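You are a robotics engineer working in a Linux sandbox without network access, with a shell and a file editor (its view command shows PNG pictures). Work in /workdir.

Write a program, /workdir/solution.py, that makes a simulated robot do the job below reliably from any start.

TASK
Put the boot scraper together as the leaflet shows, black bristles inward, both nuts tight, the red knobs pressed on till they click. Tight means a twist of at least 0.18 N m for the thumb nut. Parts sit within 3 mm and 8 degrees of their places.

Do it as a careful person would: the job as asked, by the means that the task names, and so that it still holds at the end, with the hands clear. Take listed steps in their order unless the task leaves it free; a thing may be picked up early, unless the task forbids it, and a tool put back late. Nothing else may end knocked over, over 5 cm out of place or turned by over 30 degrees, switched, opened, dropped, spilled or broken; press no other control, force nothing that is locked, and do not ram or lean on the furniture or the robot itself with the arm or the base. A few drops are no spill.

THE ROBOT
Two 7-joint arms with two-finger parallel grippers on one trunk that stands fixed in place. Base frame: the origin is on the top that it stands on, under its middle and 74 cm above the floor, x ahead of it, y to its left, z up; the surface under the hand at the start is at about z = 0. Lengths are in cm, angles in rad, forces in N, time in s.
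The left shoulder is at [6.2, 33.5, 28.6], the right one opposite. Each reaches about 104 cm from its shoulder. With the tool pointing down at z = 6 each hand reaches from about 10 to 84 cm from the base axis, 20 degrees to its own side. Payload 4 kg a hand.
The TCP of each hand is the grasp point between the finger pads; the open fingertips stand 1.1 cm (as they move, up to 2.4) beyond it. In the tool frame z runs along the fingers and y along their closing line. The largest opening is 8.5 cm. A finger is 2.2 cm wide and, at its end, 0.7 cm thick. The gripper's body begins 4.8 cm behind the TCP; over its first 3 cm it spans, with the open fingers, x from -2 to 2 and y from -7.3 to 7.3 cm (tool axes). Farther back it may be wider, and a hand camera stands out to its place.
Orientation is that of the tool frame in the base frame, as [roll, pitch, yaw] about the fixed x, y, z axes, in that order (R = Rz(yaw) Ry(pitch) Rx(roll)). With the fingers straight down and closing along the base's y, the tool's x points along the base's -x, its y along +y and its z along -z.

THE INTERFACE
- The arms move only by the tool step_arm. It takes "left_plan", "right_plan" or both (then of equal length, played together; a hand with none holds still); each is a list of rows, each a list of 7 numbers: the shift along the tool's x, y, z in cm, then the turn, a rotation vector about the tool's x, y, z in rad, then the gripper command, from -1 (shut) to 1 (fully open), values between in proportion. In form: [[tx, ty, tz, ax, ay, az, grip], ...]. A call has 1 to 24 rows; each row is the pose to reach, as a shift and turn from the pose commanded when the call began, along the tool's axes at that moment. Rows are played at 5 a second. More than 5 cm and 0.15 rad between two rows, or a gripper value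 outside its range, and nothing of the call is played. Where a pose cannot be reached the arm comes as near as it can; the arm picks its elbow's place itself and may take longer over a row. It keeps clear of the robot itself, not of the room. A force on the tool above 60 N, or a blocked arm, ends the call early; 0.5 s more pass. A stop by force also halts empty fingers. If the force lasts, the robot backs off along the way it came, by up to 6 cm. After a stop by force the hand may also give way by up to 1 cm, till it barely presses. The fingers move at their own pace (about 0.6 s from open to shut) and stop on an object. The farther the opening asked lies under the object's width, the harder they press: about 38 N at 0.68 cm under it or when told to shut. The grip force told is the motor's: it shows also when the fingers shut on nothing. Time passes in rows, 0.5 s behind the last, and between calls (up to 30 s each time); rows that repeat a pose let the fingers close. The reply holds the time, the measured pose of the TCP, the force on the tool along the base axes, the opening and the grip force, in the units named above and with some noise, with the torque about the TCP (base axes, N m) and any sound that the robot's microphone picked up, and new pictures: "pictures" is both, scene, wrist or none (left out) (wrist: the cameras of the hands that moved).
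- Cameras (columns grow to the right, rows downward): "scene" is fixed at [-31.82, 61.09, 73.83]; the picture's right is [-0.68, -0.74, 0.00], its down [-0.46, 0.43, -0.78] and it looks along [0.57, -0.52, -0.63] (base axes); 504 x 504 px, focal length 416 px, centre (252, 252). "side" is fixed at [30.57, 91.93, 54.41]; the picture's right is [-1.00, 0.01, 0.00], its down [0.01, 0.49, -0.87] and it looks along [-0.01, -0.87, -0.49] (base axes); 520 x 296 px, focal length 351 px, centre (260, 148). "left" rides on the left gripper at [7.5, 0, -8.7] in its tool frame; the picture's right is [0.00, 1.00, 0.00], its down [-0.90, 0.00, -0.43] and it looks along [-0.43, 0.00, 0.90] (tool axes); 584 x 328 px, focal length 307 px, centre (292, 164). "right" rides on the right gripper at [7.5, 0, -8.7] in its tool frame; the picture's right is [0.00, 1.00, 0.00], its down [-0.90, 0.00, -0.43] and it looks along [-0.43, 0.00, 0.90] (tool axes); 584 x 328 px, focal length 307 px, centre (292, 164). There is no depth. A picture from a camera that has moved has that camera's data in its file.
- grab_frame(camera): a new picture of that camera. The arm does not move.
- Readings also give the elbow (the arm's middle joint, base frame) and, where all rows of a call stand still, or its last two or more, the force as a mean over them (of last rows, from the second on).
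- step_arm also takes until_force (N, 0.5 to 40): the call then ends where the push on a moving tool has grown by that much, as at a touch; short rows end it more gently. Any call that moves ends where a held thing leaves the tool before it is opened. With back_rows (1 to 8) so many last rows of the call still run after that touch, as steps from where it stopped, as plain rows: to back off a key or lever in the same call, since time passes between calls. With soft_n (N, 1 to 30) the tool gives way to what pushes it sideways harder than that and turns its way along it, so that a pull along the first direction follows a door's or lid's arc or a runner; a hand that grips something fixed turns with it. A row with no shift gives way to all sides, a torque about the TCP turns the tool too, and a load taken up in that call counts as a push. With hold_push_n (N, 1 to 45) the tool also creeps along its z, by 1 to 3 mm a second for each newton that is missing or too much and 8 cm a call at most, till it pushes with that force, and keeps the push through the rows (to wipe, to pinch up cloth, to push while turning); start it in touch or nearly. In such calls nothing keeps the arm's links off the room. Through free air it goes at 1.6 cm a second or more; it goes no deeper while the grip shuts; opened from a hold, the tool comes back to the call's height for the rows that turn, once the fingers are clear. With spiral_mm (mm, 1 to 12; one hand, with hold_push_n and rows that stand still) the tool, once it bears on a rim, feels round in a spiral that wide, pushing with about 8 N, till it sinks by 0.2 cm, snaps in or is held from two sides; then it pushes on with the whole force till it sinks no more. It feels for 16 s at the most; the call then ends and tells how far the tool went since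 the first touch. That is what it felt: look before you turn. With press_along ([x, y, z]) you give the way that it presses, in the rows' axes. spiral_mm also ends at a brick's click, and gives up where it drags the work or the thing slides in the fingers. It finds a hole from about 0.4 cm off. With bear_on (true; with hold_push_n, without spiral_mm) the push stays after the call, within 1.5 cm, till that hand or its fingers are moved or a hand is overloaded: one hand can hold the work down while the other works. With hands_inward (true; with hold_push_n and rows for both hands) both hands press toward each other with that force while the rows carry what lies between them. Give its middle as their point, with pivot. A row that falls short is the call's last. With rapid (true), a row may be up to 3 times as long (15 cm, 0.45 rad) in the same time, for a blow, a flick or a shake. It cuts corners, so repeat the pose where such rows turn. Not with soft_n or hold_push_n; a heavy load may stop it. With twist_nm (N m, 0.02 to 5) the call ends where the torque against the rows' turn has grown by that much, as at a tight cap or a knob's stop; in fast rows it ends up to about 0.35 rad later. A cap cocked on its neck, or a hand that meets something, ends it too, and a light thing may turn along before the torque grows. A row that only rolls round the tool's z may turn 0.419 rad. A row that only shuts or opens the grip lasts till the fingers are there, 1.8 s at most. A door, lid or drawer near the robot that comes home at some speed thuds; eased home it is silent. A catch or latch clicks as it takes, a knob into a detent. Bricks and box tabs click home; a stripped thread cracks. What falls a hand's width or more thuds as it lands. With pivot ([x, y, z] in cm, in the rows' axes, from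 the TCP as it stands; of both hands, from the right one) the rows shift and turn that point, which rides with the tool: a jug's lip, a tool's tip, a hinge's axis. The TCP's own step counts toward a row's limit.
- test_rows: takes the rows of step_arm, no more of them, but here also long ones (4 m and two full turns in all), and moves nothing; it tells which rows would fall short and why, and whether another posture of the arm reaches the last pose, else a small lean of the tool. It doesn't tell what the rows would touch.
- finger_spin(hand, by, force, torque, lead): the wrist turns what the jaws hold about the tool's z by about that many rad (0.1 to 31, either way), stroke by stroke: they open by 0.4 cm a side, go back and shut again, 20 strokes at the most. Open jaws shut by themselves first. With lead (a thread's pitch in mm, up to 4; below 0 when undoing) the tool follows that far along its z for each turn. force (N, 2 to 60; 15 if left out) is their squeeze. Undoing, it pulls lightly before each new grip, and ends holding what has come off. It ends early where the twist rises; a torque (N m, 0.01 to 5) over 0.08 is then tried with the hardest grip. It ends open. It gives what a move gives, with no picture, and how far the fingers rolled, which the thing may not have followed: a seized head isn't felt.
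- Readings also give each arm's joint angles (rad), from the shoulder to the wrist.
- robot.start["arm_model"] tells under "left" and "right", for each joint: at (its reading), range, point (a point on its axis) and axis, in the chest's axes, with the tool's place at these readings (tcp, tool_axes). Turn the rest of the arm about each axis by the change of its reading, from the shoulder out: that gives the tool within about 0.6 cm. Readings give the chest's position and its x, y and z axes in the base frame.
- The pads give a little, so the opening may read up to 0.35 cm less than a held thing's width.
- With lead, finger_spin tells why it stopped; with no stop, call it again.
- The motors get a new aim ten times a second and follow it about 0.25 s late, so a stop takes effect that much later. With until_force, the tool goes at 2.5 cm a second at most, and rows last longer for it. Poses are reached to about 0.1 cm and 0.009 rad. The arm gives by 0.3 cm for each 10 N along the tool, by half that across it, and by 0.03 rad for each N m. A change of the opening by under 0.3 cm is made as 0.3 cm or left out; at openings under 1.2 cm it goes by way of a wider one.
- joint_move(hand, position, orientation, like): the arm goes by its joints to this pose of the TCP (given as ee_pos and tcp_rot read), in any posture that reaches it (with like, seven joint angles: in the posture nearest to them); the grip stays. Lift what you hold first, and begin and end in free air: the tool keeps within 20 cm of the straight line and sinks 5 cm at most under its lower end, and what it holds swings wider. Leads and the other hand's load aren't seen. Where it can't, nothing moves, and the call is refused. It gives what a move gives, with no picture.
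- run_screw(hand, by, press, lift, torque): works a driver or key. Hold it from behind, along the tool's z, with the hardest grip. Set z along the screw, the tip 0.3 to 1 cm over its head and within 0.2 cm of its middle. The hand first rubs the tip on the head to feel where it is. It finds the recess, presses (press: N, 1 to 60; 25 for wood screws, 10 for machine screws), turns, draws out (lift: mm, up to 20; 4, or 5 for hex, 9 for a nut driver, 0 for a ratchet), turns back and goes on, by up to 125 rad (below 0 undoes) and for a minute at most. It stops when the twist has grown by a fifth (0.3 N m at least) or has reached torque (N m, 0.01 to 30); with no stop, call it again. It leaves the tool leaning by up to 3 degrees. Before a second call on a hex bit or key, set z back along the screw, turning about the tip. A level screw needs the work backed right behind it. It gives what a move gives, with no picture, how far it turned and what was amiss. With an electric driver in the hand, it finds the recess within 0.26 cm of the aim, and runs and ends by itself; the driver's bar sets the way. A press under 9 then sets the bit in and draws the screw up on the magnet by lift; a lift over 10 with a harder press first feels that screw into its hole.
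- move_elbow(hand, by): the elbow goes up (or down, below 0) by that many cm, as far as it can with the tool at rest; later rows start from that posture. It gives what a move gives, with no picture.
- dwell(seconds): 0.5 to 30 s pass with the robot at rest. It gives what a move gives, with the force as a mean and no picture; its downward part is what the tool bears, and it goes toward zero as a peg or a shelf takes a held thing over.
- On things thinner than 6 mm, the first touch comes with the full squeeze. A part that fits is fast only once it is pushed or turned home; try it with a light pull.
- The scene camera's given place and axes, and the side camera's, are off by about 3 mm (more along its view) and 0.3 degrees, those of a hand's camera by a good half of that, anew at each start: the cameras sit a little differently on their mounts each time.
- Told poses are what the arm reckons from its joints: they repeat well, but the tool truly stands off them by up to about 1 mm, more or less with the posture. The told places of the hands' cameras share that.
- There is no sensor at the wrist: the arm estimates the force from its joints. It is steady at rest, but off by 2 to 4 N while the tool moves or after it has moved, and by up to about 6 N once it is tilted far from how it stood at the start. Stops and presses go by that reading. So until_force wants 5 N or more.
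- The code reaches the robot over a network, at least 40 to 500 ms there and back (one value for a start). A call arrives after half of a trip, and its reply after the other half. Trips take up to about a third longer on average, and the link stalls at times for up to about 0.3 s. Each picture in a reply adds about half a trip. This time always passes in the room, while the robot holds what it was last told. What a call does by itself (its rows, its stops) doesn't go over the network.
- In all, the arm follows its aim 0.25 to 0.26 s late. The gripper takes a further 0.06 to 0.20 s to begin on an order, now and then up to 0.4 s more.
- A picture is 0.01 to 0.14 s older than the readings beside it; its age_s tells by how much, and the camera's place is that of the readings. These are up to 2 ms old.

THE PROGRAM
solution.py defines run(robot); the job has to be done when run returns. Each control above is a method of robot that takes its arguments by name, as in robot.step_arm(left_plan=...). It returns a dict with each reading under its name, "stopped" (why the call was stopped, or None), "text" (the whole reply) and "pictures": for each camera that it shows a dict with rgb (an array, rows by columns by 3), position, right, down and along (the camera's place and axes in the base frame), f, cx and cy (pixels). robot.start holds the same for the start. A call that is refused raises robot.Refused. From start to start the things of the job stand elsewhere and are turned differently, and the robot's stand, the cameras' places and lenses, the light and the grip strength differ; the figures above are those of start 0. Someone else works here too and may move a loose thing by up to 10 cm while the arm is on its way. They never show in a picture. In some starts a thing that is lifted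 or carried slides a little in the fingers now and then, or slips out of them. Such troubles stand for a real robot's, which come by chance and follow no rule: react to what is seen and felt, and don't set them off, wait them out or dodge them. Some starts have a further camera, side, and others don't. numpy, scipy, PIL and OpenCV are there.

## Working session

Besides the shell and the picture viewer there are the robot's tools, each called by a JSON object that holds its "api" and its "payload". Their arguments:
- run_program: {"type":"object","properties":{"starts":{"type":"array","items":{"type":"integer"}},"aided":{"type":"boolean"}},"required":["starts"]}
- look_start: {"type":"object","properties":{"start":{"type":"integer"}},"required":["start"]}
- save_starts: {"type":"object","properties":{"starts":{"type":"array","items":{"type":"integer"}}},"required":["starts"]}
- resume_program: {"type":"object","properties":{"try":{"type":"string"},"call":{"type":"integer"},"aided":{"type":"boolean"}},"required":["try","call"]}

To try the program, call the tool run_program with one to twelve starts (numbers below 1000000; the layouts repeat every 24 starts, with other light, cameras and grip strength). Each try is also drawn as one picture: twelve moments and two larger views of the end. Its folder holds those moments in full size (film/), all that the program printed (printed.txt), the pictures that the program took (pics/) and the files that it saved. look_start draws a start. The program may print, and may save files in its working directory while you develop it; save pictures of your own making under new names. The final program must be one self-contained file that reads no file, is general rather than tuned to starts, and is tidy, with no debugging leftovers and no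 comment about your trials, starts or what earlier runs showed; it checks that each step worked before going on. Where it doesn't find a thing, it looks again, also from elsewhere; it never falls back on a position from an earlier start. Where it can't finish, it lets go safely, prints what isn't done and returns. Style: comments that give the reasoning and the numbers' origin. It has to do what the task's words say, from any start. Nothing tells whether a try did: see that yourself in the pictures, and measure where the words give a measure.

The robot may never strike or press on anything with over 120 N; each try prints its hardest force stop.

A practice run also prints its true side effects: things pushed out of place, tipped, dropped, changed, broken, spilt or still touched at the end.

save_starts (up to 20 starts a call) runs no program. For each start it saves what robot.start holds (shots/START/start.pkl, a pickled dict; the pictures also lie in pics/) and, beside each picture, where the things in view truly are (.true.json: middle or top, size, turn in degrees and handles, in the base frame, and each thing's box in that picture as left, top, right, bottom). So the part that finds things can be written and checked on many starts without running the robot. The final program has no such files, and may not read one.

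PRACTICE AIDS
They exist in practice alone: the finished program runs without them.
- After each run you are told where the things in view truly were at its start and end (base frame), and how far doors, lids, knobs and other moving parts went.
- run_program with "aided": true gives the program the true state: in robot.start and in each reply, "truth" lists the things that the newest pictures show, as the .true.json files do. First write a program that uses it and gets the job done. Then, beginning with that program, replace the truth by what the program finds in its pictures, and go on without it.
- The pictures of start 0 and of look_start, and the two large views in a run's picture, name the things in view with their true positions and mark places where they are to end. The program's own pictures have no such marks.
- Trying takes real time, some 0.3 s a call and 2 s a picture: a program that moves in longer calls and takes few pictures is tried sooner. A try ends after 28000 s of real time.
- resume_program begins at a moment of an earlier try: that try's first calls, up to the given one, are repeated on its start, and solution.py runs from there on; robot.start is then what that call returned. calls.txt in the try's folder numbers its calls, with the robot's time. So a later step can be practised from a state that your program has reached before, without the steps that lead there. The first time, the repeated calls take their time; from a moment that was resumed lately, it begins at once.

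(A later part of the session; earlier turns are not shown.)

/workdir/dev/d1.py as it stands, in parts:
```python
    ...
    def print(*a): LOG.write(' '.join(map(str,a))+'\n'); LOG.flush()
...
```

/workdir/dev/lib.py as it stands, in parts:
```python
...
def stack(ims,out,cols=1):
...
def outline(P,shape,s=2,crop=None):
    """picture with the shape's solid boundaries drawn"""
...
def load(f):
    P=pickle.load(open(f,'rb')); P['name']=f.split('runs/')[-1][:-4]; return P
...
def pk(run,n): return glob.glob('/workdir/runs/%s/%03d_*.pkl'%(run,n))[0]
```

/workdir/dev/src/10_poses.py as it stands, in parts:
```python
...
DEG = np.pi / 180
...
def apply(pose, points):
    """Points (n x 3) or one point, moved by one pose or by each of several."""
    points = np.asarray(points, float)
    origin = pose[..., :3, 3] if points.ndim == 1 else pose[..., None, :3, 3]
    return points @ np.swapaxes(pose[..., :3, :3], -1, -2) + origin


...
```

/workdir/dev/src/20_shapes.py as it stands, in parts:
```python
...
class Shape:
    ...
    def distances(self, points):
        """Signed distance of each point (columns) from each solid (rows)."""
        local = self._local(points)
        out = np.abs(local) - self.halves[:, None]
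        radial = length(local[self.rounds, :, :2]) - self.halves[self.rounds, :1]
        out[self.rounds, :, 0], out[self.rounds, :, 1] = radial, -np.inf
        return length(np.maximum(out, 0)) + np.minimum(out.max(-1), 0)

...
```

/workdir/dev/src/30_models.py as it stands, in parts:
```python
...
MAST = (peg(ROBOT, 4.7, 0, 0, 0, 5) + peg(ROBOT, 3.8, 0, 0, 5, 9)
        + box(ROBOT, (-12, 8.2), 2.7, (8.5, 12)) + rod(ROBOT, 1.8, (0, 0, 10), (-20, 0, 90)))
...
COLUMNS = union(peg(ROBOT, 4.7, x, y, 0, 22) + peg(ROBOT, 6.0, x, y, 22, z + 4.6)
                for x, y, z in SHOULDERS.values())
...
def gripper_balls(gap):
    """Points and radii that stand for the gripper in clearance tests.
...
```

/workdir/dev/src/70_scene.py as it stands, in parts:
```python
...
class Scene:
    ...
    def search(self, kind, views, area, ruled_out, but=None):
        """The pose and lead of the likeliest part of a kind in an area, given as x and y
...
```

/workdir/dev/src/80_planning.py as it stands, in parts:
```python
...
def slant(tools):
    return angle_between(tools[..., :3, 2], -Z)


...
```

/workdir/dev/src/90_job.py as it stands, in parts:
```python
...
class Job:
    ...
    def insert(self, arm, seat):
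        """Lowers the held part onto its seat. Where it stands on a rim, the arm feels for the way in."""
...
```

```bash
cd /workdir && cat > tmp/q1.py <<'E'
import sys,re; sys.path.insert(0,'/workdir/dev')
from lib import *
np.set_printoptions(precision=1)
P=pickle.load(open('runs/015_start0/probe.pkl','rb'))
rows=[]
for side,centre,T,gap,c,q,t in P:
    pts,rad=gripper_balls(float(gap)); W=apply(T,pts)
    d=(MAST+COLUMNS).distances(W)-rad
    k,i=np.unravel_index(d.argmin(),d.shape)
    body="robot's body" in t; other='fall short' in t and not body
    m=re.search(r'short by ([\d.]+) cm and ([\d.]+)',t)
    rows.append((centre,side,c,body,other,'another posture' in t,m.groups() if m else '',k,pts[i],W[i,2],gap,slant(T)/DEG))
for centre in ((6,33),(6,-33),(0,0)):
    print(centre)
    for r in sorted([r for r in rows if r[0]==centre and not r[4]],key=lambda r:r[2]):
        if r[3] or r[2]<1.6: print('  ',r[1][0],'c %.2f'%r[2],'BODY' if r[3] else 'ok  ','alt' if r[5] else '   ',r[6],'solid',r[7],r[8],'z %.0f gap %.0f slant %.0f'%r[9:])
E
python3 tmp/q1.py
```

```text
(6, 33)
   r c 0.32 ok        solid 4 [ 9.8 -1.8 -8.2] z 16 gap 0 slant 34
   r c 0.32 BODY     ('2.4', '0.175') solid 4 [-0.8  4.7  1.1] z 3 gap 7 slant 34
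   l c 0.36 BODY     ('5.3', '0.384') solid 4 [-0.8  1.4  1.8] z 3 gap 0 slant 50
   r c 0.46 BODY     ('8.2', '0.244') solid 4 [-1.5 -3.8 -3.2] z 6 gap 0 slant 50
   r c 0.47 BODY     ('2.2', '0.227') solid 4 [ 1.5  6.3 -6.5] z 7 gap 0 slant 50
   l c 0.52 ok        solid 2 [ -5.5  -1.7 -12. ] z 11 gap 7 slant 34
   r c 0.54 BODY     ('3.2', '0.244') solid 4 [ 1.5 -6.5 -4.5] z 8 gap 7 slant 20
   r c 0.56 ok        solid 5 [  8.   -4.5 -16.5] z 21 gap 0 slant 0
   r c 0.73 BODY     ('4.3', '0.227') solid 4 [ 1.5  6.3 -6.5] z 8 gap 0 slant 34
   r c 0.75 BODY     ('9.0', '0.209') solid 4 [ 1.5 -6.7 -6. ] z 9 gap 7 slant 20
   l c 0.75 BODY     ('1.0', '0.07') solid 4 [-1.5  6.3 -3.1] z 7 gap 7 slant 50
   r c 0.90 BODY     ('14.3', '1.134') solid 4 [1.1 0.7 2.4] z 3 gap 0 slant 50
   r c 0.97 BODY     ('3.1', '0.105') solid 4 [-0.8 -1.4  1.8] z 3 gap 0 slant 50
   l c 1.04 ok        solid 4 [-1.1  4.   1.7] z 4 gap 7 slant 50
   r c 1.11 BODY     ('3.6', '0.175') solid 4 [ 1.5 -6.7 -6. ] z 9 gap 7 slant 34
   r c 1.37 BODY     ('1.9', '0.175') solid 4 [ 1.5 -6.7 -7.9] z 11 gap 4 slant 20
   l c 1.41 BODY     ('1.2', '0.052') solid 4 [-1.5  6.3 -3.1] z 8 gap 7 slant 50
   r c 1.44 BODY alt ('6.4', '0.506') solid 4 [-1.5  6.3 -3.1] z 7 gap 7 slant 20
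   l c 1.53 ok        solid 4 [1.1 2.  2.2] z 3 gap 4 slant 50
   r c 1.61 BODY     ('3.4', '0.332') solid 4 [ 1.5 -6.8 -7.4] z 11 gap 7 slant 20
   l c 1.95 BODY     ('3.0', '0.209') solid 4 [-1.1 -0.7  2.4] z 3 gap 0 slant 50
   r c 2.35 BODY alt ('3.2', '0.436') solid 5 [  8.    4.5 -16.5] z 20 gap 0 slant 0
   l c 3.04 BODY     ('3.8', '0.297') solid 4 [-0.8 -1.4  1.8] z 3 gap 0 slant 50
   r c 3.44 BODY alt ('4.5', '0.401') solid 4 [-1.5  7.  -8.8] z 13 gap 7 slant 0
   l c 3.49 BODY     ('3.8', '0.332') solid 4 [-1.5 -3.8 -3.2] z 7 gap 0 slant 50
   r c 3.83 BODY alt ('11.5', '0.017') solid 4 [ 1.5 -6.7 -7.9] z 12 gap 4 slant 0
(6, -33)
   l c 0.26 BODY     ('0.7', '0.035') solid 6 [-1.1 -4.   1.7] z 3 gap 7 slant 34
   r c 0.26 ok        solid 6 [-1.1 -3.3  1.7] z 3 gap 7 slant 50
   l c 0.36 BODY     ('4.2', '0.209') solid 6 [-1.5 -6.3 -6.5] z 9 gap 4 slant 50
   l c 0.44 BODY alt ('14.5', '0.908') solid 6 [1.1 0.7 2.4] z 4 gap 0 slant 50
   r c 0.59 ok        solid 6 [ 9.8  1.8 -8.2] z 16 gap 0 slant 34
   r c 0.65 ok        solid 6 [-1.1  3.3  1.7] z 4 gap 7 slant 50
   l c 0.69 BODY     ('3.3', '0.105') solid 6 [-1.5 -6.3 -6.5] z 11 gap 0 slant 20
   l c 0.77 ok        solid 7 [  8.    4.5 -16.5] z 21 gap 7 slant 20
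   r c 0.82 ok        solid 6 [-1.1  2.7  2.2] z 3 gap 4 slant 50
   l c 0.84 BODY     ('10.0', '1.065') solid 7 [  8.   -4.5 -16.5] z 22 gap 0 slant 20
   r c 0.93 ok        solid 6 [1.1 0.7 2.4] z 3 gap 0 slant 50
   r c 1.04 ok        solid 6 [ 1.1 -3.3  1.7] z 3 gap 7 slant 50
   r c 1.09 ok        solid 6 [-1.4 -6.2 -2.7] z 7 gap 7 slant 50
   r c 1.16 BODY     ('5.1', '0.192') solid 6 [-1.5 -5.4 -5.4] z 9 gap 0 slant 50
   r c 1.19 ok        solid 6 [-1.1  3.3  1.7] z 4 gap 7 slant 50
   r c 1.32 ok        solid 6 [ 9.8  1.8 -8.2] z 16 gap 7 slant 34
   l c 1.42 ok        solid 2 [  8.    1.5 -16.5] z 13 gap 4 slant 34
   l c 1.49 BODY alt ('8.5', '0.716') solid 6 [-1.5  7.  -8.8] z 10 gap 7 slant 34
   r c 1.52 ok        solid 6 [-1.5  6.3 -3.1] z 7 gap 7 slant 50
   l c 1.57 ok        solid 6 [-1.1 -2.   2.2] z 2 gap 4 slant 34
   r c 1.59 ok        solid 6 [-1.1  0.7  2.4] z 3 gap 0 slant 50
   r c 1.82 BODY alt ('4.0', '0.279') solid 6 [-1.1  0.7  2.4] z 2 gap 0 slant 50
   l c 2.78 BODY alt ('3.6', '0.419') solid 6 [ 1.5 -6.7 -7.9] z 9 gap 4 slant 34
   l c 3.00 BODY alt ('18.2', '1.396') solid 7 [  5.8  -4.5 -16.5] z 21 gap 0 slant 0
(0, 0)
   r c 0.24 ok        solid 2 [-1.5  6.8 -7.4] z 12 gap 7 slant 0
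   l c 0.24 ok        solid 2 [-1.5 -6.7 -6. ] z 9 gap 7 slant 50
   r c 0.26 BODY     ('1.6', '0.035') solid 2 [ 0.  -6.7 -7.9] z 11 gap 4 slant 34
   l c 0.29 ok        solid 2 [-1.8  2.1 -5.5] z 9 gap 7 slant 34
   r c 0.33 ok        solid 2 [ -5.5   1.7 -10.1] z 12 gap 4 slant 20
   r c 0.33 ok        solid 2 [ -5.5   1.7 -10.1] z 11 gap 0 slant 20
   l c 0.34 ok        solid 0 [-1.1 -2.   2.2] z 3 gap 4 slant 50
   l c 0.39 BODY     ('7.9', '0.768') solid 1 [-1.5  5.9 -5.2] z 8 gap 4 slant 0
   r c 0.42 BODY alt ('9.2', '0.977') solid 1 [ 1.5  6.3 -6.5] z 9 gap 4 slant 20
   r c 0.58 ok        solid 2 [ 9.8  0.  -8.2] z 11 gap 0 slant 0
   l c 0.65 ok        solid 2 [-5.5  1.7 -8.2] z 12 gap 0 slant 0
   l c 0.70 ok        solid 2 [-1.8 -4.6 -3.3] z 8 gap 7 slant 34
   l c 0.71 ok        solid 2 [ 1.8  1.5 -3.8] z 8 gap 0 slant 34
   l c 0.71 ok        solid 2 [ 1.5 -6.8 -7.4] z 11 gap 7 slant 20
   l c 0.74 ok        solid 2 [  3.   -2.5 -10. ] z 11 gap 0 slant 20
   r c 0.76 ok        solid 2 [ 1.5 -6.7 -7.9] z 9 gap 4 slant 34
   l c 0.82 BODY     ('14.6', '0.401') solid 0 [ 0.  -5.  -2.5] z 5 gap 4 slant 50
   l c 0.89 ok        solid 2 [ -1.9   3.4 -18. ] z 13 gap 4 slant 50
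   r c 0.90 ok        solid 2 [ 0.   6.7 -7.9] z 11 gap 4 slant 34
   r c 0.96 ok        solid 2 [ 9.8  1.8 -8.2] z 11 gap 7 slant 0
   l c 0.96 ok        solid 2 [ 0.  -6.7 -7.9] z 12 gap 4 slant 0
   l c 1.17 ok        solid 2 [ 1.5  7.  -8.8] z 10 gap 7 slant 50
   r c 1.21 ok        solid 2 [ -5.5  -1.7 -12. ] z 13 gap 7 slant 20
   l c 1.24 ok        solid 2 [-5.5 -1.7 -8.2] z 13 gap 4 slant 34
   r c 1.26 ok        solid 2 [-1.8  4.6 -3.3] z 8 gap 7 slant 34
   l c 1.26 ok        solid 2 [-1.5 -5.9 -5.2] z 8 gap 4 slant 34
   l c 1.37 ok        solid 2 [  8.    4.5 -13.5] z 14 gap 4 slant 20
   r c 1.43 ok        solid 0 [-1.1  2.7  2.2] z 3 gap 4 slant 50
   l c 2.04 BODY alt ('4.6', '0.541') solid 2 [  8.    4.5 -13.5] z 13 gap 4 slant 20
   r c 2.55 BODY alt ('11.4', '1.204') solid 1 [ 1.5  6.3 -6.5] z 8 gap 0 slant 34
   r c 2.99 BODY alt ('2.4', '0.14') solid 4 [ -5.5   0.  -12. ] z 15 gap 0 slant 0
   r c 3.18 BODY alt ('3.8', '0.297') solid 1 [ 9.8 -1.8 -8.2] z 11 gap 0 slant 0
   l c 3.72 BODY alt ('6.8', '0.593') solid 0 [ 1.4  6.2 -2.7] z 7 gap 7 slant 20
   l c 3.96 BODY alt ('1.4', '0.122') solid 2 [ 9.8  1.8 -8.2] z 15 gap 4 slant 20
   r c 3.98 BODY alt ('10.7', '1.117') solid 1 [ 1.5  6.7 -7.9] z 8 gap 4 slant 50
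   r c 4.04 BODY alt ('6.4', '0.611') solid 1 [ 1.5 -6.3 -3.1] z 8 gap 7 slant 20
   r c 4.42 BODY alt ('6.9', '0.733') solid 2 [ 1.5 -7.  -8.8] z 13 gap 7 slant 0
```

```bash
cd /workdir && ls runs/014_start0 | head -50; cat runs/014_start0/log.txt | cut -c1-260 | grep -v "^ *[0-9.]* *joint\|view" | head -90; cat dev/fake.py
```

```text
001_survey.pkl
002_survey.pkl
003_survey.pkl
004_survey.pkl
005_survey.pkl
006_examine.pkl
007_examine.pkl
008_take.pkl
009_hand.pkl
010_hand.pkl
011_hand.pkl
012_fit.pkl
013_examine.pkl
014_examine.pkl
015_take.pkl
016_hand.pkl
017_hand.pkl
018_hand.pkl
019_fit.pkl
020_examine.pkl
021_examine.pkl
022_take.pkl
023_survey.pkl
024_survey.pkl
025_survey.pkl
026_survey.pkl
027_survey.pkl
028_examine.pkl
029_examine.pkl
030_take.pkl
031_survey.pkl
032_survey.pkl
033_survey.pkl
034_survey.pkl
035_survey.pkl
036_examine.pkl
037_examine.pkl
038_take.pkl
039_survey.pkl
040_survey.pkl
041_survey.pkl
042_survey.pkl
043_survey.pkl
044_examine.pkl
045_examine.pkl
046_take.pkl
047_survey.pkl
048_survey.pkl
049_survey.pkl
050_survey.pkl
   0.0 survey 
  30.1    survey -> base [34.14 10.92  0.  ] missing [0, 0, 0, 0, 0] cpu 9.8
  30.1 examine sole brush at [-4.6 27.4  3.2] tilt 0
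  48.3    examine -> sole brush at [-4.6 27.4  3.4] tilt 0 err [ 0.03 -0.05  0.  ] tilt 0/0 cpu 1.0
  48.3 take sole brush left slant 0 open +1.4 hold [-3.    0.    2.97]
  51.0       step_ l 2 {} [31.11 35.19 17.62] F [-0.7  2.3  2.6] Mz 0.04 gap 4.52 
  56.9       step_ l 2 {'until_force': 12} [32.51 39.07  6.73] F [0.  0.6 1.5] Mz 0.22 gap 4.52 
  58.5       step_ l 5 {'until_force': 12} [32.41 39.05  4.13] F [-1.4 -1.9  3.1] Mz 0.25 gap 4.52 
  60.0       step_ l 2 {} [32.42 39.05  4.17] F [-1.4 -2.1  2. ] Mz 0.24 gap 3.20 
  61.0       step_ l 2 {'until_force': 15} [32.47 39.13  5.12] F [-0.9 -1.7  1.5] Mz -0.07 gap 3.20 
  64.5       step_ l 9 {'until_force': 15} [32.49 39.11 12.14] F [ 0.3 -0.3  0.7] Mz -0.01 gap 3.20 
  64.5    hand: ev 1251/1299 edges 0.76 of 906 key 1.7 shows True slid by [ 0.94  0.   -4.04] [ -1.02 -37.26  -0.09]
  64.5    in hand moved [ 0.04  0.02 -0.02] [ 0.12 -0.26  0.34] err [ 0.06 -0.   -0.01] tilt 1/0
  71.0 insert seat 0
  71.0    hand: ev 1834/1875 edges 0.67 of 913 key 1.7 shows True slid by [ 0.18 -0.   -0.56] [ 0.05 -4.82  0.04]
  71.0    in hand moved [-0.04 -0.01 -0.  ] [-0.14 -0.09 -0.25] err [0.09 0.   0.02] tilt 0/1
  71.0    base_in -> [-0.08 -0.02 -0.08 -0.24  0.22  0.18] cpu 0.0
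  71.0    line_up -> goal [37.03 10.94  5.29] off [ 0.   -0.01  3.32] cpu 0.3
  72.7       step_ l 1 {'until_force': 12} [36.97 10.99  6.91] F [-1.1  1.   0.6] Mz 0.22 gap 3.20 
  72.7    hand: ev 1917/1955 edges 0.81 of 910 key 1.7 shows True slid by [ 0.04  0.01 -0.18] [ 0.07 -1.14 -0.11]
  72.7    in hand moved [ 0.04  0.02 -0.03] [0.04 0.4  0.33] err [ 0.07  0.04 -0.04] tilt 0/1
  72.7    base_in -> [-0.07 -0.01 -0.08 -0.21  0.    0.17] cpu 0.0
  72.7    line_up -> goal [36.97 10.99  5.25] off [-0.    0.    1.66] cpu 0.4
  74.1       step_ l 1 {} [37.02 10.92  6.63] F [-1.6  0.   2.4] Mz 0.21 gap 3.20 
  76.0       step_ l 5 {'until_force': 8.0} [37.   10.99  5.35] F [-1.5  0.1  4.3] Mz 0.05 gap 3.20 stopped in row 5 (left hand): the force on the tool changed by as much as was asked; the commanded pose now lies on the row's line, as far along as the tool got
  77.7       step_ l 5 {'hold_push_n': 10} [37.02 10.97  5.35] F [-2.3  0.4  8.3] Mz 0.09 gap 3.20 
  78.5       step_ l 1 {} [37.03 10.98  5.35] F [-2.6  0.8  9. ] Mz 0.02 gap 3.20 
  78.5    insert -> True cpu 0.7
  80.2       step_ l 2 {} [37.01 10.99  5.34] F [-1.   0.3  4.3] Mz 0.14 gap 4.64 
  83.2       step_ l 7 {'until_force': 20} [37.08 10.97 11.24] F [-0.2  0.2  0.1] Mz -0.16 gap 4.64 
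  83.2    base_in -> [-0.06 -0.   -0.07 -0.16  0.28  0.16] cpu 0.0
  83.2    sits: ev [1350. 1305. 1303. 1332. 1301. 1312.] True [ 0.01  0.04  0.09  0.   -0.01 -0.  ]
  83.2    sits -> True err [ 0.14 -0.08 -0.  ] tilt 0/0 cpu 0.1
  83.2 examine sole brush at [-7.2 35.   3.3] tilt 0
  91.3    examine -> sole brush at [-7.1 35.   3.3] tilt 2 err [ 0.06 -0.09 -0.07] tilt 2/0 cpu 0.9
  91.3 take sole brush left slant 2 open +1.4 hold [-3.    0.    2.97]
  93.7       step_ l 2 {} [26.96 50.66 17.39] F [-0.2 -0.4  1.2] Mz 0.1 gap 4.64 
 103.3       step_ l 2 {'until_force': 12} [30.06 45.8   6.54] F [-0.1 -0.8  1.5] Mz 0.18 gap 4.64 
 105.0       step_ l 5 {'until_force': 12} [29.96 45.92  4.08] F [-1.8 -1.7  0.4] Mz 0.3 gap 4.64 
 106.2       step_ l 2 {} [29.94 45.9   4.08] F [-2.2 -1.  -0.5] Mz 0.23 gap 3.20 
 107.3       step_ l 2 {'until_force': 15} [30.09 45.89  5.18] F [-0.6  1.7 -2.3] Mz -0.01 gap 3.20 
 110.7       step_ l 9 {'until_force': 15} [30.15 45.76 12.07] F [-0.9 -0.5  0.5] Mz 0.09 gap 3.20 
 110.7    hand: ev 1333/1353 edges 0.71 of 907 key 1.1 shows True slid by [ 0.03  0.01 -0.12] [-0.14 -0.74 -0.09]
 110.7    in hand moved [-0.08  0.01 -0.02] [-0.34 -0.43  0.4 ] err [ 0.05 -0.03 -0.05] tilt 1/1
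 120.7 insert seat 1
 120.7    hand: ev 2047/2069 edges 0.69 of 909 key 2.2 shows True slid by [ 0.05 -0.01 -0.21] [-0.39 -1.23  0.01]
 120.7    in hand moved [-0.03 -0.03 -0.03] [ 0.15  0.32 -0.65] err [ 0.07 -0.03  0.02] tilt 0/1
 120.7    base_in -> [-0.14  0.07 -0.09 -0.1   0.    0.11] cpu 0.0
 120.7    line_up -> goal [30.98  6.03  5.23] off [ 0.17 -0.06  3.31] cpu 0.4
 122.6       step_ l 1 {'until_force': 12} [31.    5.93  6.95] F [-1.   0.6 -0.5] Mz 0.23 gap 3.20 
 122.6    hand: ev 2082/2109 edges 0.72 of 910 key 2.3 shows True slid by [ 0.05 -0.01 -0.21] [-0.31 -1.2   0.03]
 122.6    in hand moved [-0.01  0.01 -0.  ] [-0.02  0.02  0.11] err [0.03 0.01 0.03] tilt 0/1
 122.6    base_in -> [-0.16  0.04 -0.1   0.14  0.23  0.12] cpu 0.0
 122.6    line_up -> goal [30.98  5.96  5.21] off [ 0.02 -0.03  1.74] cpu 0.4
 124.0       step_ l 1 {} [30.89  6.04  6.51] F [-0.3  0.7  0.5] Mz 0.21 gap 3.20 
 125.9       step_ l 5 {'until_force': 8.0} [30.99  5.97  5.27] F [-0.1 -0.4  0.5] Mz 0.17 gap 3.20 stopped in row 5 (left hand): the force on the tool changed by as much as was asked; the commanded pose now lies on the row's line, as far along as the tool got
 127.5       step_ l 5 {'hold_push_n': 10} [31.01  6.01  5.27] F [-1.3  1.3  7.8] Mz 0.37 gap 3.20 
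 128.4       step_ l 1 {} [31.02  6.01  5.26] F [-0.8  1.   9.9] Mz 0.14 gap 3.20 
 128.4    insert -> True cpu 0.8
 130.5       step_ l 2 {} [31.02  6.01  5.26] F [0.9 0.2 1.3] Mz 0.2 gap 3.84 
 133.5       step_ l 7 {'until_force': 20} [30.98  5.91 11.03] F [-1.7 -0.2 -0.8] Mz 0.06 gap 3.84 
 133.5    base_in -> [-0.16  0.08 -0.09 -0.2   0.06  0.13] cpu 0.0
 133.5    sits: ev [1527. 1504. 1499. 1517. 1465. 1520. 1502.] True [ 0.04 -0.06  0.07 -0.   -0.   -0.01]
 133.5    sits -> True err [ 0.13 -0.08 -0.  ] tilt 0/0 cpu 0.1
 133.5 examine sole brush at [-20.4  22.9   1.5] tilt 92
 140.4    examine -> sole brush at [-20.4  22.9   1.6] tilt 92 err [ 0.01 -0.1  -0.  ] tilt 92/92 cpu 0.7
 140.4 take sole brush left slant 50 open +0.6 hold [-4.67  2.82  2.18]
 147.6       step_ l 2 {} [16.72 39.78 14.83] F [ 1.  -0.6  1.9] Mz -0.06 gap 4.92 
 152.3    TEST left hand would fall short: row 2, 3 (row 2: the arm would meet the robot's body; short by 1.9 cm and 0.0 rad; another posture of the arm reaches the last pose)
 152.3    take SETBACK the arm can't reach a sole brush
 152.3    move SETBACK the arm can't reach a sole brush
 152.3 survey 
 175.4    survey -> base [33.99 10.87  0.  ] missing [0, 0, 0, 0, 0] cpu 7.8
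 175.4 examine sole brush at [-20.3  22.9   1.5] tilt 92
 192.3    examine -> sole brush at [-20.3  22.9   1.5] tilt 92 err [-0.01 -0.09 -0.06] tilt 92/92 cpu 0.7
 192.3 take sole brush left slant 50 open +0.6 hold [-4.67  2.82  2.18]
 199.7       step_ l 2 {} [17.3  28.44 14.96] F [-1.4 -1.   2.7] Mz -0.11 gap 4.92 
 208.3    TEST left hand would fall short: row 2, 3 (row 2: the arm would meet the robot's body; short by 1.9 cm and 0.0 rad; another posture of the arm reaches the last pose)
 208.3    take SETBACK the arm can't reach a sole brush
 208.3    move SETBACK the arm can't reach a sole brush
 208.3 survey 
 230.8    survey -> base [34.   10.86  0.  ] missing [0, 0, 0, 0, 0] cpu 8.2
 230.8 examine sole brush at [-20.4  22.9   1.5] tilt 92
 248.2    examine -> sole brush at [-20.3  23.    1.5] tilt 92 err [-0.02 -0.09 -0.07] tilt 92/92 cpu 0.6
 248.2 take sole brush left slant 50 open +0.6 hold [-4.67  2.82  2.18]
 255.6       step_ l 2 {} [17.29 28.37 14.92] F [ 2.   1.5 -0.5] Mz 0.06 gap 4.92 
 264.1    TEST left hand would fall short: row 2, 3 (row 2: the arm would meet the robot's body; short by 1.9 cm and 0.0 rad; another posture of the arm reaches the last pose)
 264.1    take SETBACK the arm can't reach a sole brush
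 264.1    move SETBACK the arm can't reach a sole brush
 264.1 survey 
# kinematic stand-in for the robot, to catch errors offline
from lib import *
class Fake:
    class Refused(Exception): pass
    def __init__(s,n):
        s.start=start(n); s.start['truth']=truths(n); s.s=dict(s.start); s.calls=0
    def _set(s,h,T,q,dt):
        s.s=dict(s.s); s.s[h+'_ee_pos']=T[:3,3].tolist(); s.s[h+'_tcp_rot']=Rotation.from_matrix(T[:3,:3]).as_euler('xyz').tolist(); s.s[h+'_joint angles']=list(q); s.s['time']+=dt; s.s['stopped']=None; s.calls+=1
        return s.s
    def joint_move(s,hand,position,orientation,like):
        q=np.array(like); return s._set(hand,forward(hand,q)[2],q,effort(np.array(s.s[hand+'_joint angles']),q))
    def step_arm(s,left_plan=None,right_plan=None,**k):
        for h,p in(('left',left_plan),('right',right_plan)):
            if not p: continue
            assert len(p)<=24
            P=np.vstack([np.zeros(7),p]); assert length(np.diff(P[:,:3],axis=0)).max()<=5.001
            T0=tool_pose(s.s,h); q=np.array(s.s[h+'_joint angles'])
            for r in p:
                T=T0@shift(*r[:3])@turn(r[3:6]); Q,c=postures(h,T[None]); c=c[0]+5*np.abs(Q[0]-q).max(1)
                if not np.isfinite(c.min()): print('   FAKE: out of reach')
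                else: q=Q[0,c.argmin()]
            s._set(h,T,q,0.2*len(p)+0.6); s.s[h+'_finger_gap']=(p[-1][6]+1)/2*8.5
        return s.s
    def test_rows(s,**k): return {'text':'every row is in reach'}
    def grab_frame(s,camera): return {'pictures':{camera:{}}}
```

View /workdir/start0/pics/000_side.png

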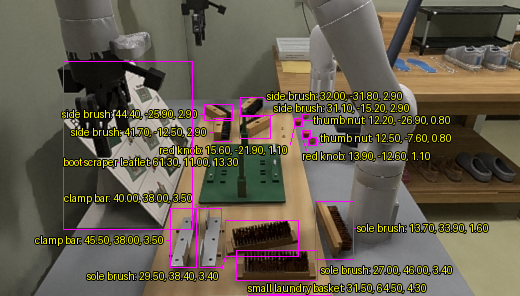

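```bash
cd /workdir && cat > tmp/q2.py <<'E'
import sys,re; sys.path.insert(0,'/workdir/dev')
from lib import *
np.set_printoptions(precision=1)
P=pickle.load(open('runs/015_start0/probe.pkl','rb'))
for centre in ((6,33),(6,-33)):
  rows=[]
  for side,c0,T,gap,c,q,t in P:
    if c0!=centre: continue
    pts,rad=gripper_balls(float(gap)); W=apply(T,pts)
    body="robot's body" in t; other='fall short' in t and not body
    if other or 'another posture' in t: continue
    m=re.search(r'short by ([\d.]+) cm and ([\d.]+)',t)
    r=np.hypot(*(W[:,:2]-centre).T)-rad
    out=[]
    for lo,hi in((0,5),(5,10),(10,15),(15,22)):
        k=(W[:,2]>lo)&(W[:,2]<=hi)
        if k.any():
            i=np.flatnonzero(k)[r[k].argmin()]; out.append('%4.1f@%4.0f'%(r[i],np.degrees(np.arctan2(*(W[i,:2]-centre)[::-1]))))
        else: out.append('    -    ')
    rows.append((not body,side,c,' | '.join(out),m.groups() if m else '',slant(T)/DEG))
  print(centre)
  for r in sorted(rows):
    if r[2]<2.6 or not r[0]: print('  ','ok  ' if r[0] else 'BODY',r[1][0],'%.2f'%r[2],r[3],r[4],'%.0f'%r[5])
E
python3 tmp/q2.py
```

```text
(6, 33)
   BODY l 0.36  5.1@ -37 |  6.0@ -66 |  8.0@ -64 | 10.7@ -71 ('5.3', '0.384') 50
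   BODY l 0.75  6.4@ -24 |  5.5@ -12 |  7.9@ -44 | 11.2@ -21 ('1.0', '0.07') 50
   BODY l 1.41  7.7@  44 |  6.1@  31 |  7.2@   4 | 11.0@  22 ('1.2', '0.052') 50
   BODY l 1.95  6.6@  49 |  8.1@  77 | 10.1@  74 | 12.8@  79 ('3.0', '0.209') 50
   BODY l 3.04  7.7@  58 |  8.4@  79 | 10.4@  80 | 12.9@  87 ('3.8', '0.297') 50
   BODY l 3.49  8.7@  53 |  8.2@  81 | 10.1@  79 | 12.2@  88 ('3.8', '0.332') 50
   BODY r 0.32  5.0@ -60 |  5.7@ -83 |  7.6@ -50 |  9.1@ -60 ('2.4', '0.175') 34
   BODY r 0.46  5.9@ -60 |  5.2@ -55 |  7.1@ -59 |  9.2@ -46 ('8.2', '0.244') 50
   BODY r 0.47  9.1@   7 |  5.2@ -15 |  6.3@  -3 |  8.9@ -43 ('2.2', '0.227') 50
   BODY r 0.54  6.9@  -4 |  5.2@ -19 |  5.4@ -30 |  6.5@   2 ('3.2', '0.244') 20
   BODY r 0.73  9.0@  35 |  5.4@  17 |  6.6@  36 |  8.3@   5 ('4.3', '0.227') 34
   BODY r 0.75  7.3@ -59 |  5.5@ -77 |  5.5@ -82 |  7.0@ -61 ('9.0', '0.209') 20
   BODY r 0.90  5.6@ -92 |  7.6@ -63 |  8.0@ -70 |  6.8@ -73 ('14.3', '1.134') 50
   BODY r 0.97  5.7@ -54 |  6.7@ -28 |  8.7@ -29 | 11.3@ -23 ('3.1', '0.105') 50
   BODY r 1.11  6.3@ -54 |  5.8@ -47 |  6.0@ -62 |  7.5@ -36 ('3.6', '0.175') 34
   BODY r 1.37  8.1@   2 |  6.6@  13 |  6.1@   3 |  7.5@  23 ('1.9', '0.175') 20
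   BODY r 1.61  8.2@  56 |  6.3@  42 |  6.3@  37 |  7.9@  56 ('3.4', '0.332') 20
   ok   l 0.52 16.3@ -78 | 17.6@ -88 | 16.9@ -72 | 15.5@ -69  34
   ok   l 1.04  5.7@ -56 |  6.9@ -57 | 10.4@ -48 | 11.8@ -49  50
   ok   l 1.53  6.2@  44 |  8.4@  39 |  9.1@  26 |  7.8@  26  50
   ok   l 1.69  6.4@  25 |  8.6@  29 |  9.7@  18 |  8.5@  15  50
   ok   l 1.90  6.6@  68 |  8.9@  65 | 10.9@  53 |  8.3@  52  50
   ok   l 2.12  9.4@ -75 | 11.1@ -75 | 11.1@ -77 | 12.2@ -77  34
   ok   l 2.20  6.9@  17 |  9.7@  12 | 11.3@   1 | 14.2@   1  50
   ok   l 2.25  8.3@ -19 | 10.0@  -3 |  8.5@ -24 |  6.9@ -29  34
   ok   l 2.36  7.1@ -20 |  9.3@ -21 | 11.8@ -26 | 14.7@ -25  50
   ok   l 2.40  8.5@  46 |  9.8@  45 | 10.2@  56 |  7.1@  64  34
   ok   r 0.32  6.8@   5 |  8.7@  -1 |  6.7@  -4 |  5.0@  -5  34
   ok   r 0.56 12.1@ -22 |  8.8@ -37 |  8.0@  26 |  5.4@  11  0
   ok   r 1.65 15.5@ -23 | 14.5@ -23 |  6.3@ -31 |  6.3@ -31  0
   ok   r 1.67 14.2@ -39 | 11.1@ -57 |  8.1@  -1 |  6.4@ -22  0
   ok   r 1.86  6.6@ -12 |  7.0@ -33 |  6.9@   6 |  7.8@  -0  20
   ok   r 1.87 10.9@  22 |  7.1@  17 |  6.6@  15 |  8.7@   0  20
   ok   r 2.28  7.0@ -49 |  7.9@ -70 | 11.3@ -54 |  9.5@ -44  50
   ok   r 2.30  8.0@ -73 |  9.3@ -54 |  9.8@ -71 |  7.0@ -84  34
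   ok   r 2.38 10.9@  83 |  7.4@  64 |  7.1@  58 |  9.2@  57  34
   ok   r 2.55 11.4@  -0 |  9.3@  -0 |  7.9@ -39 |  7.4@ -27  50
(6, -33)
   BODY l 0.26  5.0@  37 |  6.6@  39 |  7.0@  21 |  8.0@  24 ('0.7', '0.035') 34
   BODY l 0.36  5.9@ -29 |  5.1@ -14 |  5.2@  -1 |  9.5@ -16 ('4.2', '0.209') 50
   BODY l 0.69  9.8@ -53 |  6.0@ -34 |  5.4@ -27 |  8.3@ -26 ('3.3', '0.105') 20
   BODY l 0.84 10.5@  76 |  6.6@  59 |  6.0@  53 |  6.8@  79 ('10.0', '1.065') 20
   BODY r 1.16  7.4@ -32 |  5.9@ -14 |  7.1@  -7 |  8.9@ -27 ('5.1', '0.192') 50
   ok   l 0.77  7.4@  13 |  6.7@  27 |  7.7@  36 |  6.1@  -0  20
   ok   l 1.42 11.0@  72 | 12.1@  86 | 13.0@  73 | 13.9@  75  34
   ok   l 1.57  6.3@ 103 |  8.2@ 103 |  8.0@ 100 | 10.2@ 100  34
   ok   l 1.87 11.0@  69 | 12.3@  83 | 13.3@  64 | 15.2@  68  34
   ok   l 2.14  6.8@  63 |  9.1@  62 | 11.4@  65 |  8.8@  67  50
   ok   l 2.29  7.0@  34 |  9.9@  34 | 11.6@  32 | 14.5@  33  50
   ok   l 2.51  9.3@   6 |  9.5@  20 |  9.7@  14 |  7.2@  -0  34
   ok   r 0.26  5.0@  15 |  7.2@  11 |  9.1@  -1 | 12.0@  -0  50
   ok   r 0.59  7.3@   0 |  8.8@  19 |  8.5@  12 |  5.3@   5  34
   ok   r 0.65  5.4@   8 |  7.0@  10 |  9.5@  22 | 12.4@  22  50
   ok   r 0.82  5.5@  26 |  7.8@  22 | 10.3@  24 | 13.1@  22  50
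   ok   r 0.93  5.6@ -18 |  8.0@   7 |  8.4@   0 |  7.1@  -1  50
   ok   r 1.04  5.7@ -27 |  8.0@ -23 |  8.4@ -13 |  7.1@ -13  50
   ok   r 1.09  6.5@  31 |  5.8@  58 |  7.9@  82 | 11.7@  64  50
   ok   r 1.19  5.9@ -28 |  7.0@ -27 | 10.2@ -18 | 11.7@ -19  50
   ok   r 1.32  7.7@  47 |  9.4@  47 |  7.6@  32 |  6.0@  27  34
   ok   r 1.52  7.2@  52 |  6.2@  63 |  8.6@  34 | 12.0@  55  50
   ok   r 1.59  6.3@  85 |  9.2@  85 | 11.1@  88 | 14.0@  88  50
   ok   r 1.75 13.8@  75 | 15.0@  76 | 15.7@  69 | 16.8@  70  34
   ok   r 2.05 14.2@  75 | 15.0@  77 | 13.2@  79 | 14.5@  79  20
   ok   r 2.20  7.3@  13 |  6.9@  19 |  7.8@  -6 | 12.0@   9  50
   ok   r 2.23  6.9@  30 |  9.8@  32 | 11.7@  28 | 14.5@  30  50
   ok   r 2.39 14.0@  80 | 15.9@  83 | 13.9@  84 | 12.2@  84  34
   ok   r 2.43  8.6@  22 | 10.5@  28 |  8.7@  17 |  7.1@  13  34
   ok   r 2.45 14.7@  80 | 16.2@  70 | 16.2@  74 | 17.2@  73  34
   ok   r 2.45  7.2@  25 |  9.5@   4 | 11.8@  18 | 18.2@  12  50
   ok   r 2.47  7.2@  82 |  9.4@  78 | 11.7@  71 | 14.6@  71  50
```

```bash
cd /workdir && python3 - <<'E'
import sys; sys.path.insert(0,'/workdir/dev')
from lib import *
ims=[]
for n in (20,21,22,29):
    P=load(pk('014_start0',n)); ims.append(outline(P,COLUMNS+MAST,s=1))
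stack(ims,'tmp/a.png',2)
E
```

```text
(no output)
```

View /workdir/tmp/a.png

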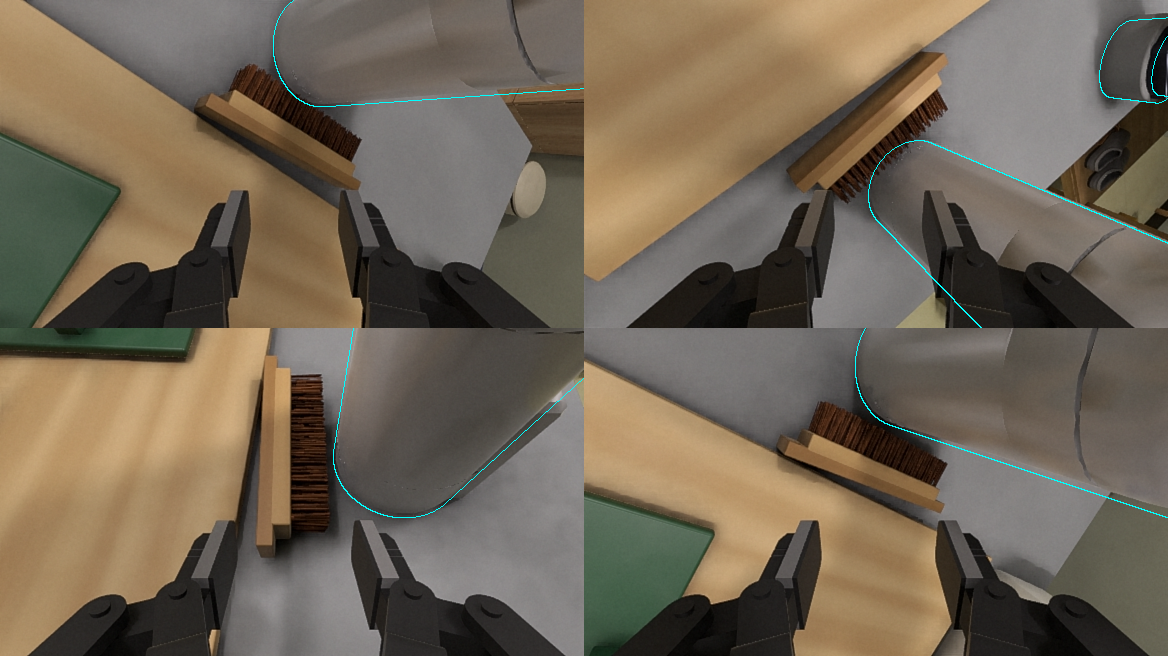

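```bash
cd /workdir && grep -rhoi "heard[^|]*" runs/*/printed.txt runs/*/log.txt runs/*/calls.txt 2>/dev/null | sed 's/[0-9.]\+/#/g' | cut -c1-160 | sort | uniq -c | sort -rn | head -20; echo; cat runs/*/log.txt | grep -o "gap [0-9.]* .*" | sed 's/gap [0-9.]* //; s/[0-9.]\+/#/g' | cut -c1-200 | sort | uniq -c | sort -rn | head -30; grep -rn -i "snap" runs/01*/printed.txt runs/00*/printed.txt | head
```

```text
      1 heard: snap']

   2533 
     64 stopped in row # (left hand): the force on the tool changed by as much as was asked; the commanded pose now lies on the row's line, as far along as the tool got
      3 stopped in row # (right hand): the force on the tool changed by as much as was asked; the commanded pose now lies on the row's line, as far along as the tool got
      3 stopped in row # (left hand): the torque grew by the amount asked; the commanded pose is now the measured one
      2 the left tool went since the first touch: [-#, #, -#] | stopped in row # (left hand): it sank and bears again, or is held from two sides; the commanded pose is now the measured one
      2 stopped in row # (right hand): the torque grew by the amount asked; the commanded pose is now the measured one
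      1 the left tool went since the first touch: [-#, -#, -#] | stopped in row # (left hand): it sank and bears again, or is held from two sides; the commanded pose is now the measured one
      1 the left tool went since the first touch: [-#, #, -#]
      1 stopped in row # (left hand): the held thing left the tool; the commanded pose is now the measured one
runs/010_start4/printed.txt:42:   TEXT ['heard: snap']
runs/006_start4/printed.txt:34:    goto(x,h,p+[0,0,6],R); x.snap(h,'sole%d_pre'%i); fine(x,h,p,R,1); x.grip(h,0,5); x.show(h,'grasp'); extra(x)
```

```bash
cd /workdir && grep -n "tighten" runs/014_start14/log.txt | head; awk '/tighten/{c++} c>=1' runs/014_start14/log.txt | cut -c1-220 | head -40; tail -25 runs/014_start14/log.txt | cut -c1-220; tail -5 runs/014_start3/log.txt | cut -c1-220;  tail -5 runs/014_start4/log.txt | cut -c1-220
```

```text
314: 381.4 tighten 
317: 384.9     view 059_tighten
387: 580.3     view 060_tighten
391: 580.3    tighten ->  cpu 0.7
438: 640.0 tighten 
441: 645.0     view 068_tighten
513: 847.7     view 069_tighten
517: 847.7    tighten ->  cpu 0.6
 381.4 tighten 
 383.3       step_ r 2 {} [42.22  1.03 13.1 ] F [-1.  -3.2 -1.5] Mz -0.34 gap 3.97 
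 384.9       joint r 0 {'dq': 0.01} [42.4   1.03 10.51] F [-0.9 -2.5  2. ] Mz 0.05 gap 3.97 
 384.9     view 059_tighten
 384.9    base_in -> [-0.19 -0.07 -0.09 -0.01  0.38  0.11] cpu 0.0
 387.6       step_ r 7 {'until_force': 12} [42.29  1.06  6.68] F [-1.4 -1.1  0.9] Mz 0.07 gap 3.97 
 390.2       step_ r 4 {} [42.32  0.98  6.72] F [-0.8 -3.5  0.2] Mz 0.03 gap 2.69 
 392.7       step_ r 8 {'hold_push_n': 6} [42.33  1.05  6.68] F [-3.  -3.7  7.7] Mz -0.08 gap 2.69 
 396.1       step_ r 5 {} [42.32  0.98  6.56] F [-0.7 -1.9  2.5] Mz -0.2 gap 2.69 
 398.8       step_ r 8 {'twist_nm': 0.4} [42.33  1.06  6.55] F [ 3.  -2.1  0.8] Mz -0.17 gap 2.69 
 401.9       step_ r 6 {} [42.22  0.88  6.74] F [ 0.3 -4.1  1.5] Mz -0.16 gap 2.69 
 404.2       step_ r 8 {'twist_nm': 0.4} [42.25  1.13  6.73] F [-1.5 -3.4  3.2] Mz 0.05 gap 2.69 
 407.2       step_ r 6 {} [42.34  0.95  6.57] F [-1.5 -0.4  0.8] Mz 0.02 gap 2.62 
 409.6       step_ r 8 {'twist_nm': 0.4} [42.32  1.07  6.54] F [1.7 0.5 0.3] Mz -0.17 gap 2.62 
 413.1       step_ r 5 {} [42.23  0.9   6.81] F [ 1.6 -2.1  0.1] Mz -0.26 gap 2.62 
 417.0       step_ r 8 {'twist_nm': 0.4} [42.24  1.12  6.73] F [0.2 1.1 1. ] Mz 0.01 gap 2.59 
 420.3       step_ r 6 {} [42.34  0.98  6.62] F [-1.   0.4  0.8] Mz -0.06 gap 2.56 
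 422.6       step_ r 8 {'twist_nm': 0.4} [42.32  1.03  6.62] F [ 1.7  2.9 -0.1] Mz -0.05 gap 2.56 
 426.3       step_ r 6 {} [42.23  0.89  6.72] F [ 0.1 -1.6 -0.9] Mz -0.09 gap 2.59 
 428.6       step_ r 8 {'twist_nm': 0.4} [42.25  1.12  6.7 ] F [-1.2  0.2  0.6] Mz 0.0 gap 2.59 
 431.9       step_ r 6 {} [42.33  0.95  6.69] F [-1.2 -2.8 -0.1] Mz -0.14 gap 2.59 
 434.3       step_ r 8 {'twist_nm': 0.4} [42.31  1.04  6.67] F [0.8 1.3 0.8] Mz -0.07 gap 2.59 
 437.6       step_ r 6 {} [42.29  0.92  6.68] F [-1.5 -1.6  0.3] Mz 0.01 gap 2.59 
 439.9       step_ r 8 {'twist_nm': 0.4} [42.28  1.07  6.64] F [-0.7 -2.6  0.2] Mz 0.01 gap 2.59 
 443.2       step_ r 6 {} [42.29  0.93  6.7 ] F [-0.4 -3.3 -0.7] Mz -0.24 gap 2.59 
 446.4       step_ r 8 {'twist_nm': 0.4} [42.28  1.06  6.67] F [-2.2 -1.9  0.1] Mz -0.05 gap 2.59 
 449.7       step_ r 6 {} [42.29  0.94  6.69] F [-1.2 -3.8  0.8] Mz -0.02 gap 2.59 
 452.1       step_ r 8 {'twist_nm': 0.4} [42.3   1.07  6.64] F [-0.6 -0.1  0.7] Mz 0.03 gap 2.59 
 455.1       step_ r 6 {} [42.3   0.93  6.73] F [-1.5 -3.   0.3] Mz -0.01 gap 2.62 
 457.4       step_ r 8 {'twist_nm': 0.4} [42.29  1.05  6.68] F [-0.4 -0.3  0.8] Mz 0.01 gap 2.62 
 460.6       step_ r 6 {} [42.34  0.94  6.68] F [-0.8 -2.3 -0.4] Mz -0.19 gap 2.62 
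 463.7       step_ r 8 {'twist_nm': 0.4} [42.33  1.03  6.66] F [ 2.  -1.7  0.8] Mz -0.01 gap 2.62 
 466.8       step_ r 5 {} [42.27  0.91  6.76] F [ 0.8 -4.   0.7] Mz -0.19 gap 2.69 
 469.1       step_ r 8 {'twist_nm': 0.4} [42.27  1.1   6.73] F [ 2.6 -4.1  2.8] Mz -0.14 gap 2.69 
 472.3       step_ r 5 {} [42.28  0.95  6.64] F [ 1.3 -3.7  1.4] Mz -0.03 gap 2.69 
 474.6       step_ r 8 {'twist_nm': 0.4} [42.28  1.06  6.62] F [ 1.5 -1.1  0.3] Mz -0.15 gap 2.69 
 478.1       step_ r 6 {} [42.31  0.93  6.69] F [-1. -3.  1.] Mz -0.19 gap 2.69 
 481.2       step_ r 8 {'twist_nm': 0.4} [42.29  1.08  6.69] F [ 0.9 -1.8  1.4] Mz -0.14 gap 2.69 
 484.4       step_ r 5 {} [42.29  0.95  6.72] F [-0.2 -3.8  0.2] Mz -0.11 gap 2.69 
 486.7       step_ r 8 {'twist_nm': 0.4} [42.27  1.08  6.69] F [ 1.1 -3.   1.9] Mz -0.05 gap 2.69 
1212.6       joint l 0 {'dq': 0.0} [48.98 31.01 36.76] F [-0.8 -1.3 -0.7] Mz 0.05 gap 4.03 
1216.0       joint l 0 {'dq': 0.31} [22.   60.69 39.97] F [-0.3 -0.2 -0.2] Mz 0.15 gap 4.03 
1217.9       joint r 0 {'dq': 0.02} [ 30.53 -44.05  33.15] F [ 0.1 -3.1 -0.9] Mz 0.21 gap 3.97 
1217.9     view 118_survey
1217.9    survey -> base [34.05  0.99  0.  ] missing [0, 0, 0, 0, 0] cpu 1.1
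1217.9 press 
1217.9    press SETBACK no hand reaches the red knob
1217.9 survey 
1221.3       joint r 0 {'dq': 0.24} [ 21.98 -60.74  40.  ] F [-1.1 -2.8 -0.5] Mz -0.17 gap 3.97 
1223.3       joint l 0 {'dq': 0.03} [30.45 42.04 33.21] F [-1.6 -0.2 -1.2] Mz -0.08 gap 4.03 
1223.3     view 119_survey
1225.3       joint l 0 {'dq': 0.03} [29.93 26.06 32.82] F [-1.2 -0.5  0.4] Mz 0.06 gap 4.03 
1225.3     view 120_survey
1230.3       joint l 0 {'dq': 0.01} [24.19 -9.58 31.18] F [-1.4 -0.3 -0.3] Mz -0.08 gap 4.03 
1230.3     view 121_survey
1233.0       joint l 0 {'dq': 0.04} [ 30.09 -14.85  33.34] F [-0.9  0.1  0.4] Mz 0.19 gap 4.03 
1233.0     view 122_survey
1237.0       joint l 0 {'dq': 0.02} [48.93 31.09 36.71] F [-0.5 -0.5 -0.6] Mz 0.09 gap 4.03 
1240.4       joint l 0 {'dq': 0.29} [21.92 60.71 40.04] F [ 0.7 -0.2 -0.9] Mz -0.08 gap 4.03 
1242.3       joint r 0 {'dq': 0.01} [ 30.57 -44.05  33.14] F [-2.9 -2.2  2.6] Mz -0.08 gap 3.97 
1242.3     view 123_survey
1242.3    survey -> base [34.06  0.99  0.  ] missing [0, 0, 0, 0, 0] cpu 1.2
1242.3 press 
1242.3    press SETBACK no hand reaches the red knob
1245.8       joint r 0 {'dq': 0.16} [ 21.99 -60.78  40.05] F [ 0.1 -1.9  0. ] Mz -0.21 gap 3.97 
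           ~~~~~~~~~~~~^^
Refused: row 2 steps farther than a row can; nothing moved

           ~~~~~~~~~~~~^^
Refused: row 2 steps farther than a row can; nothing moved
```

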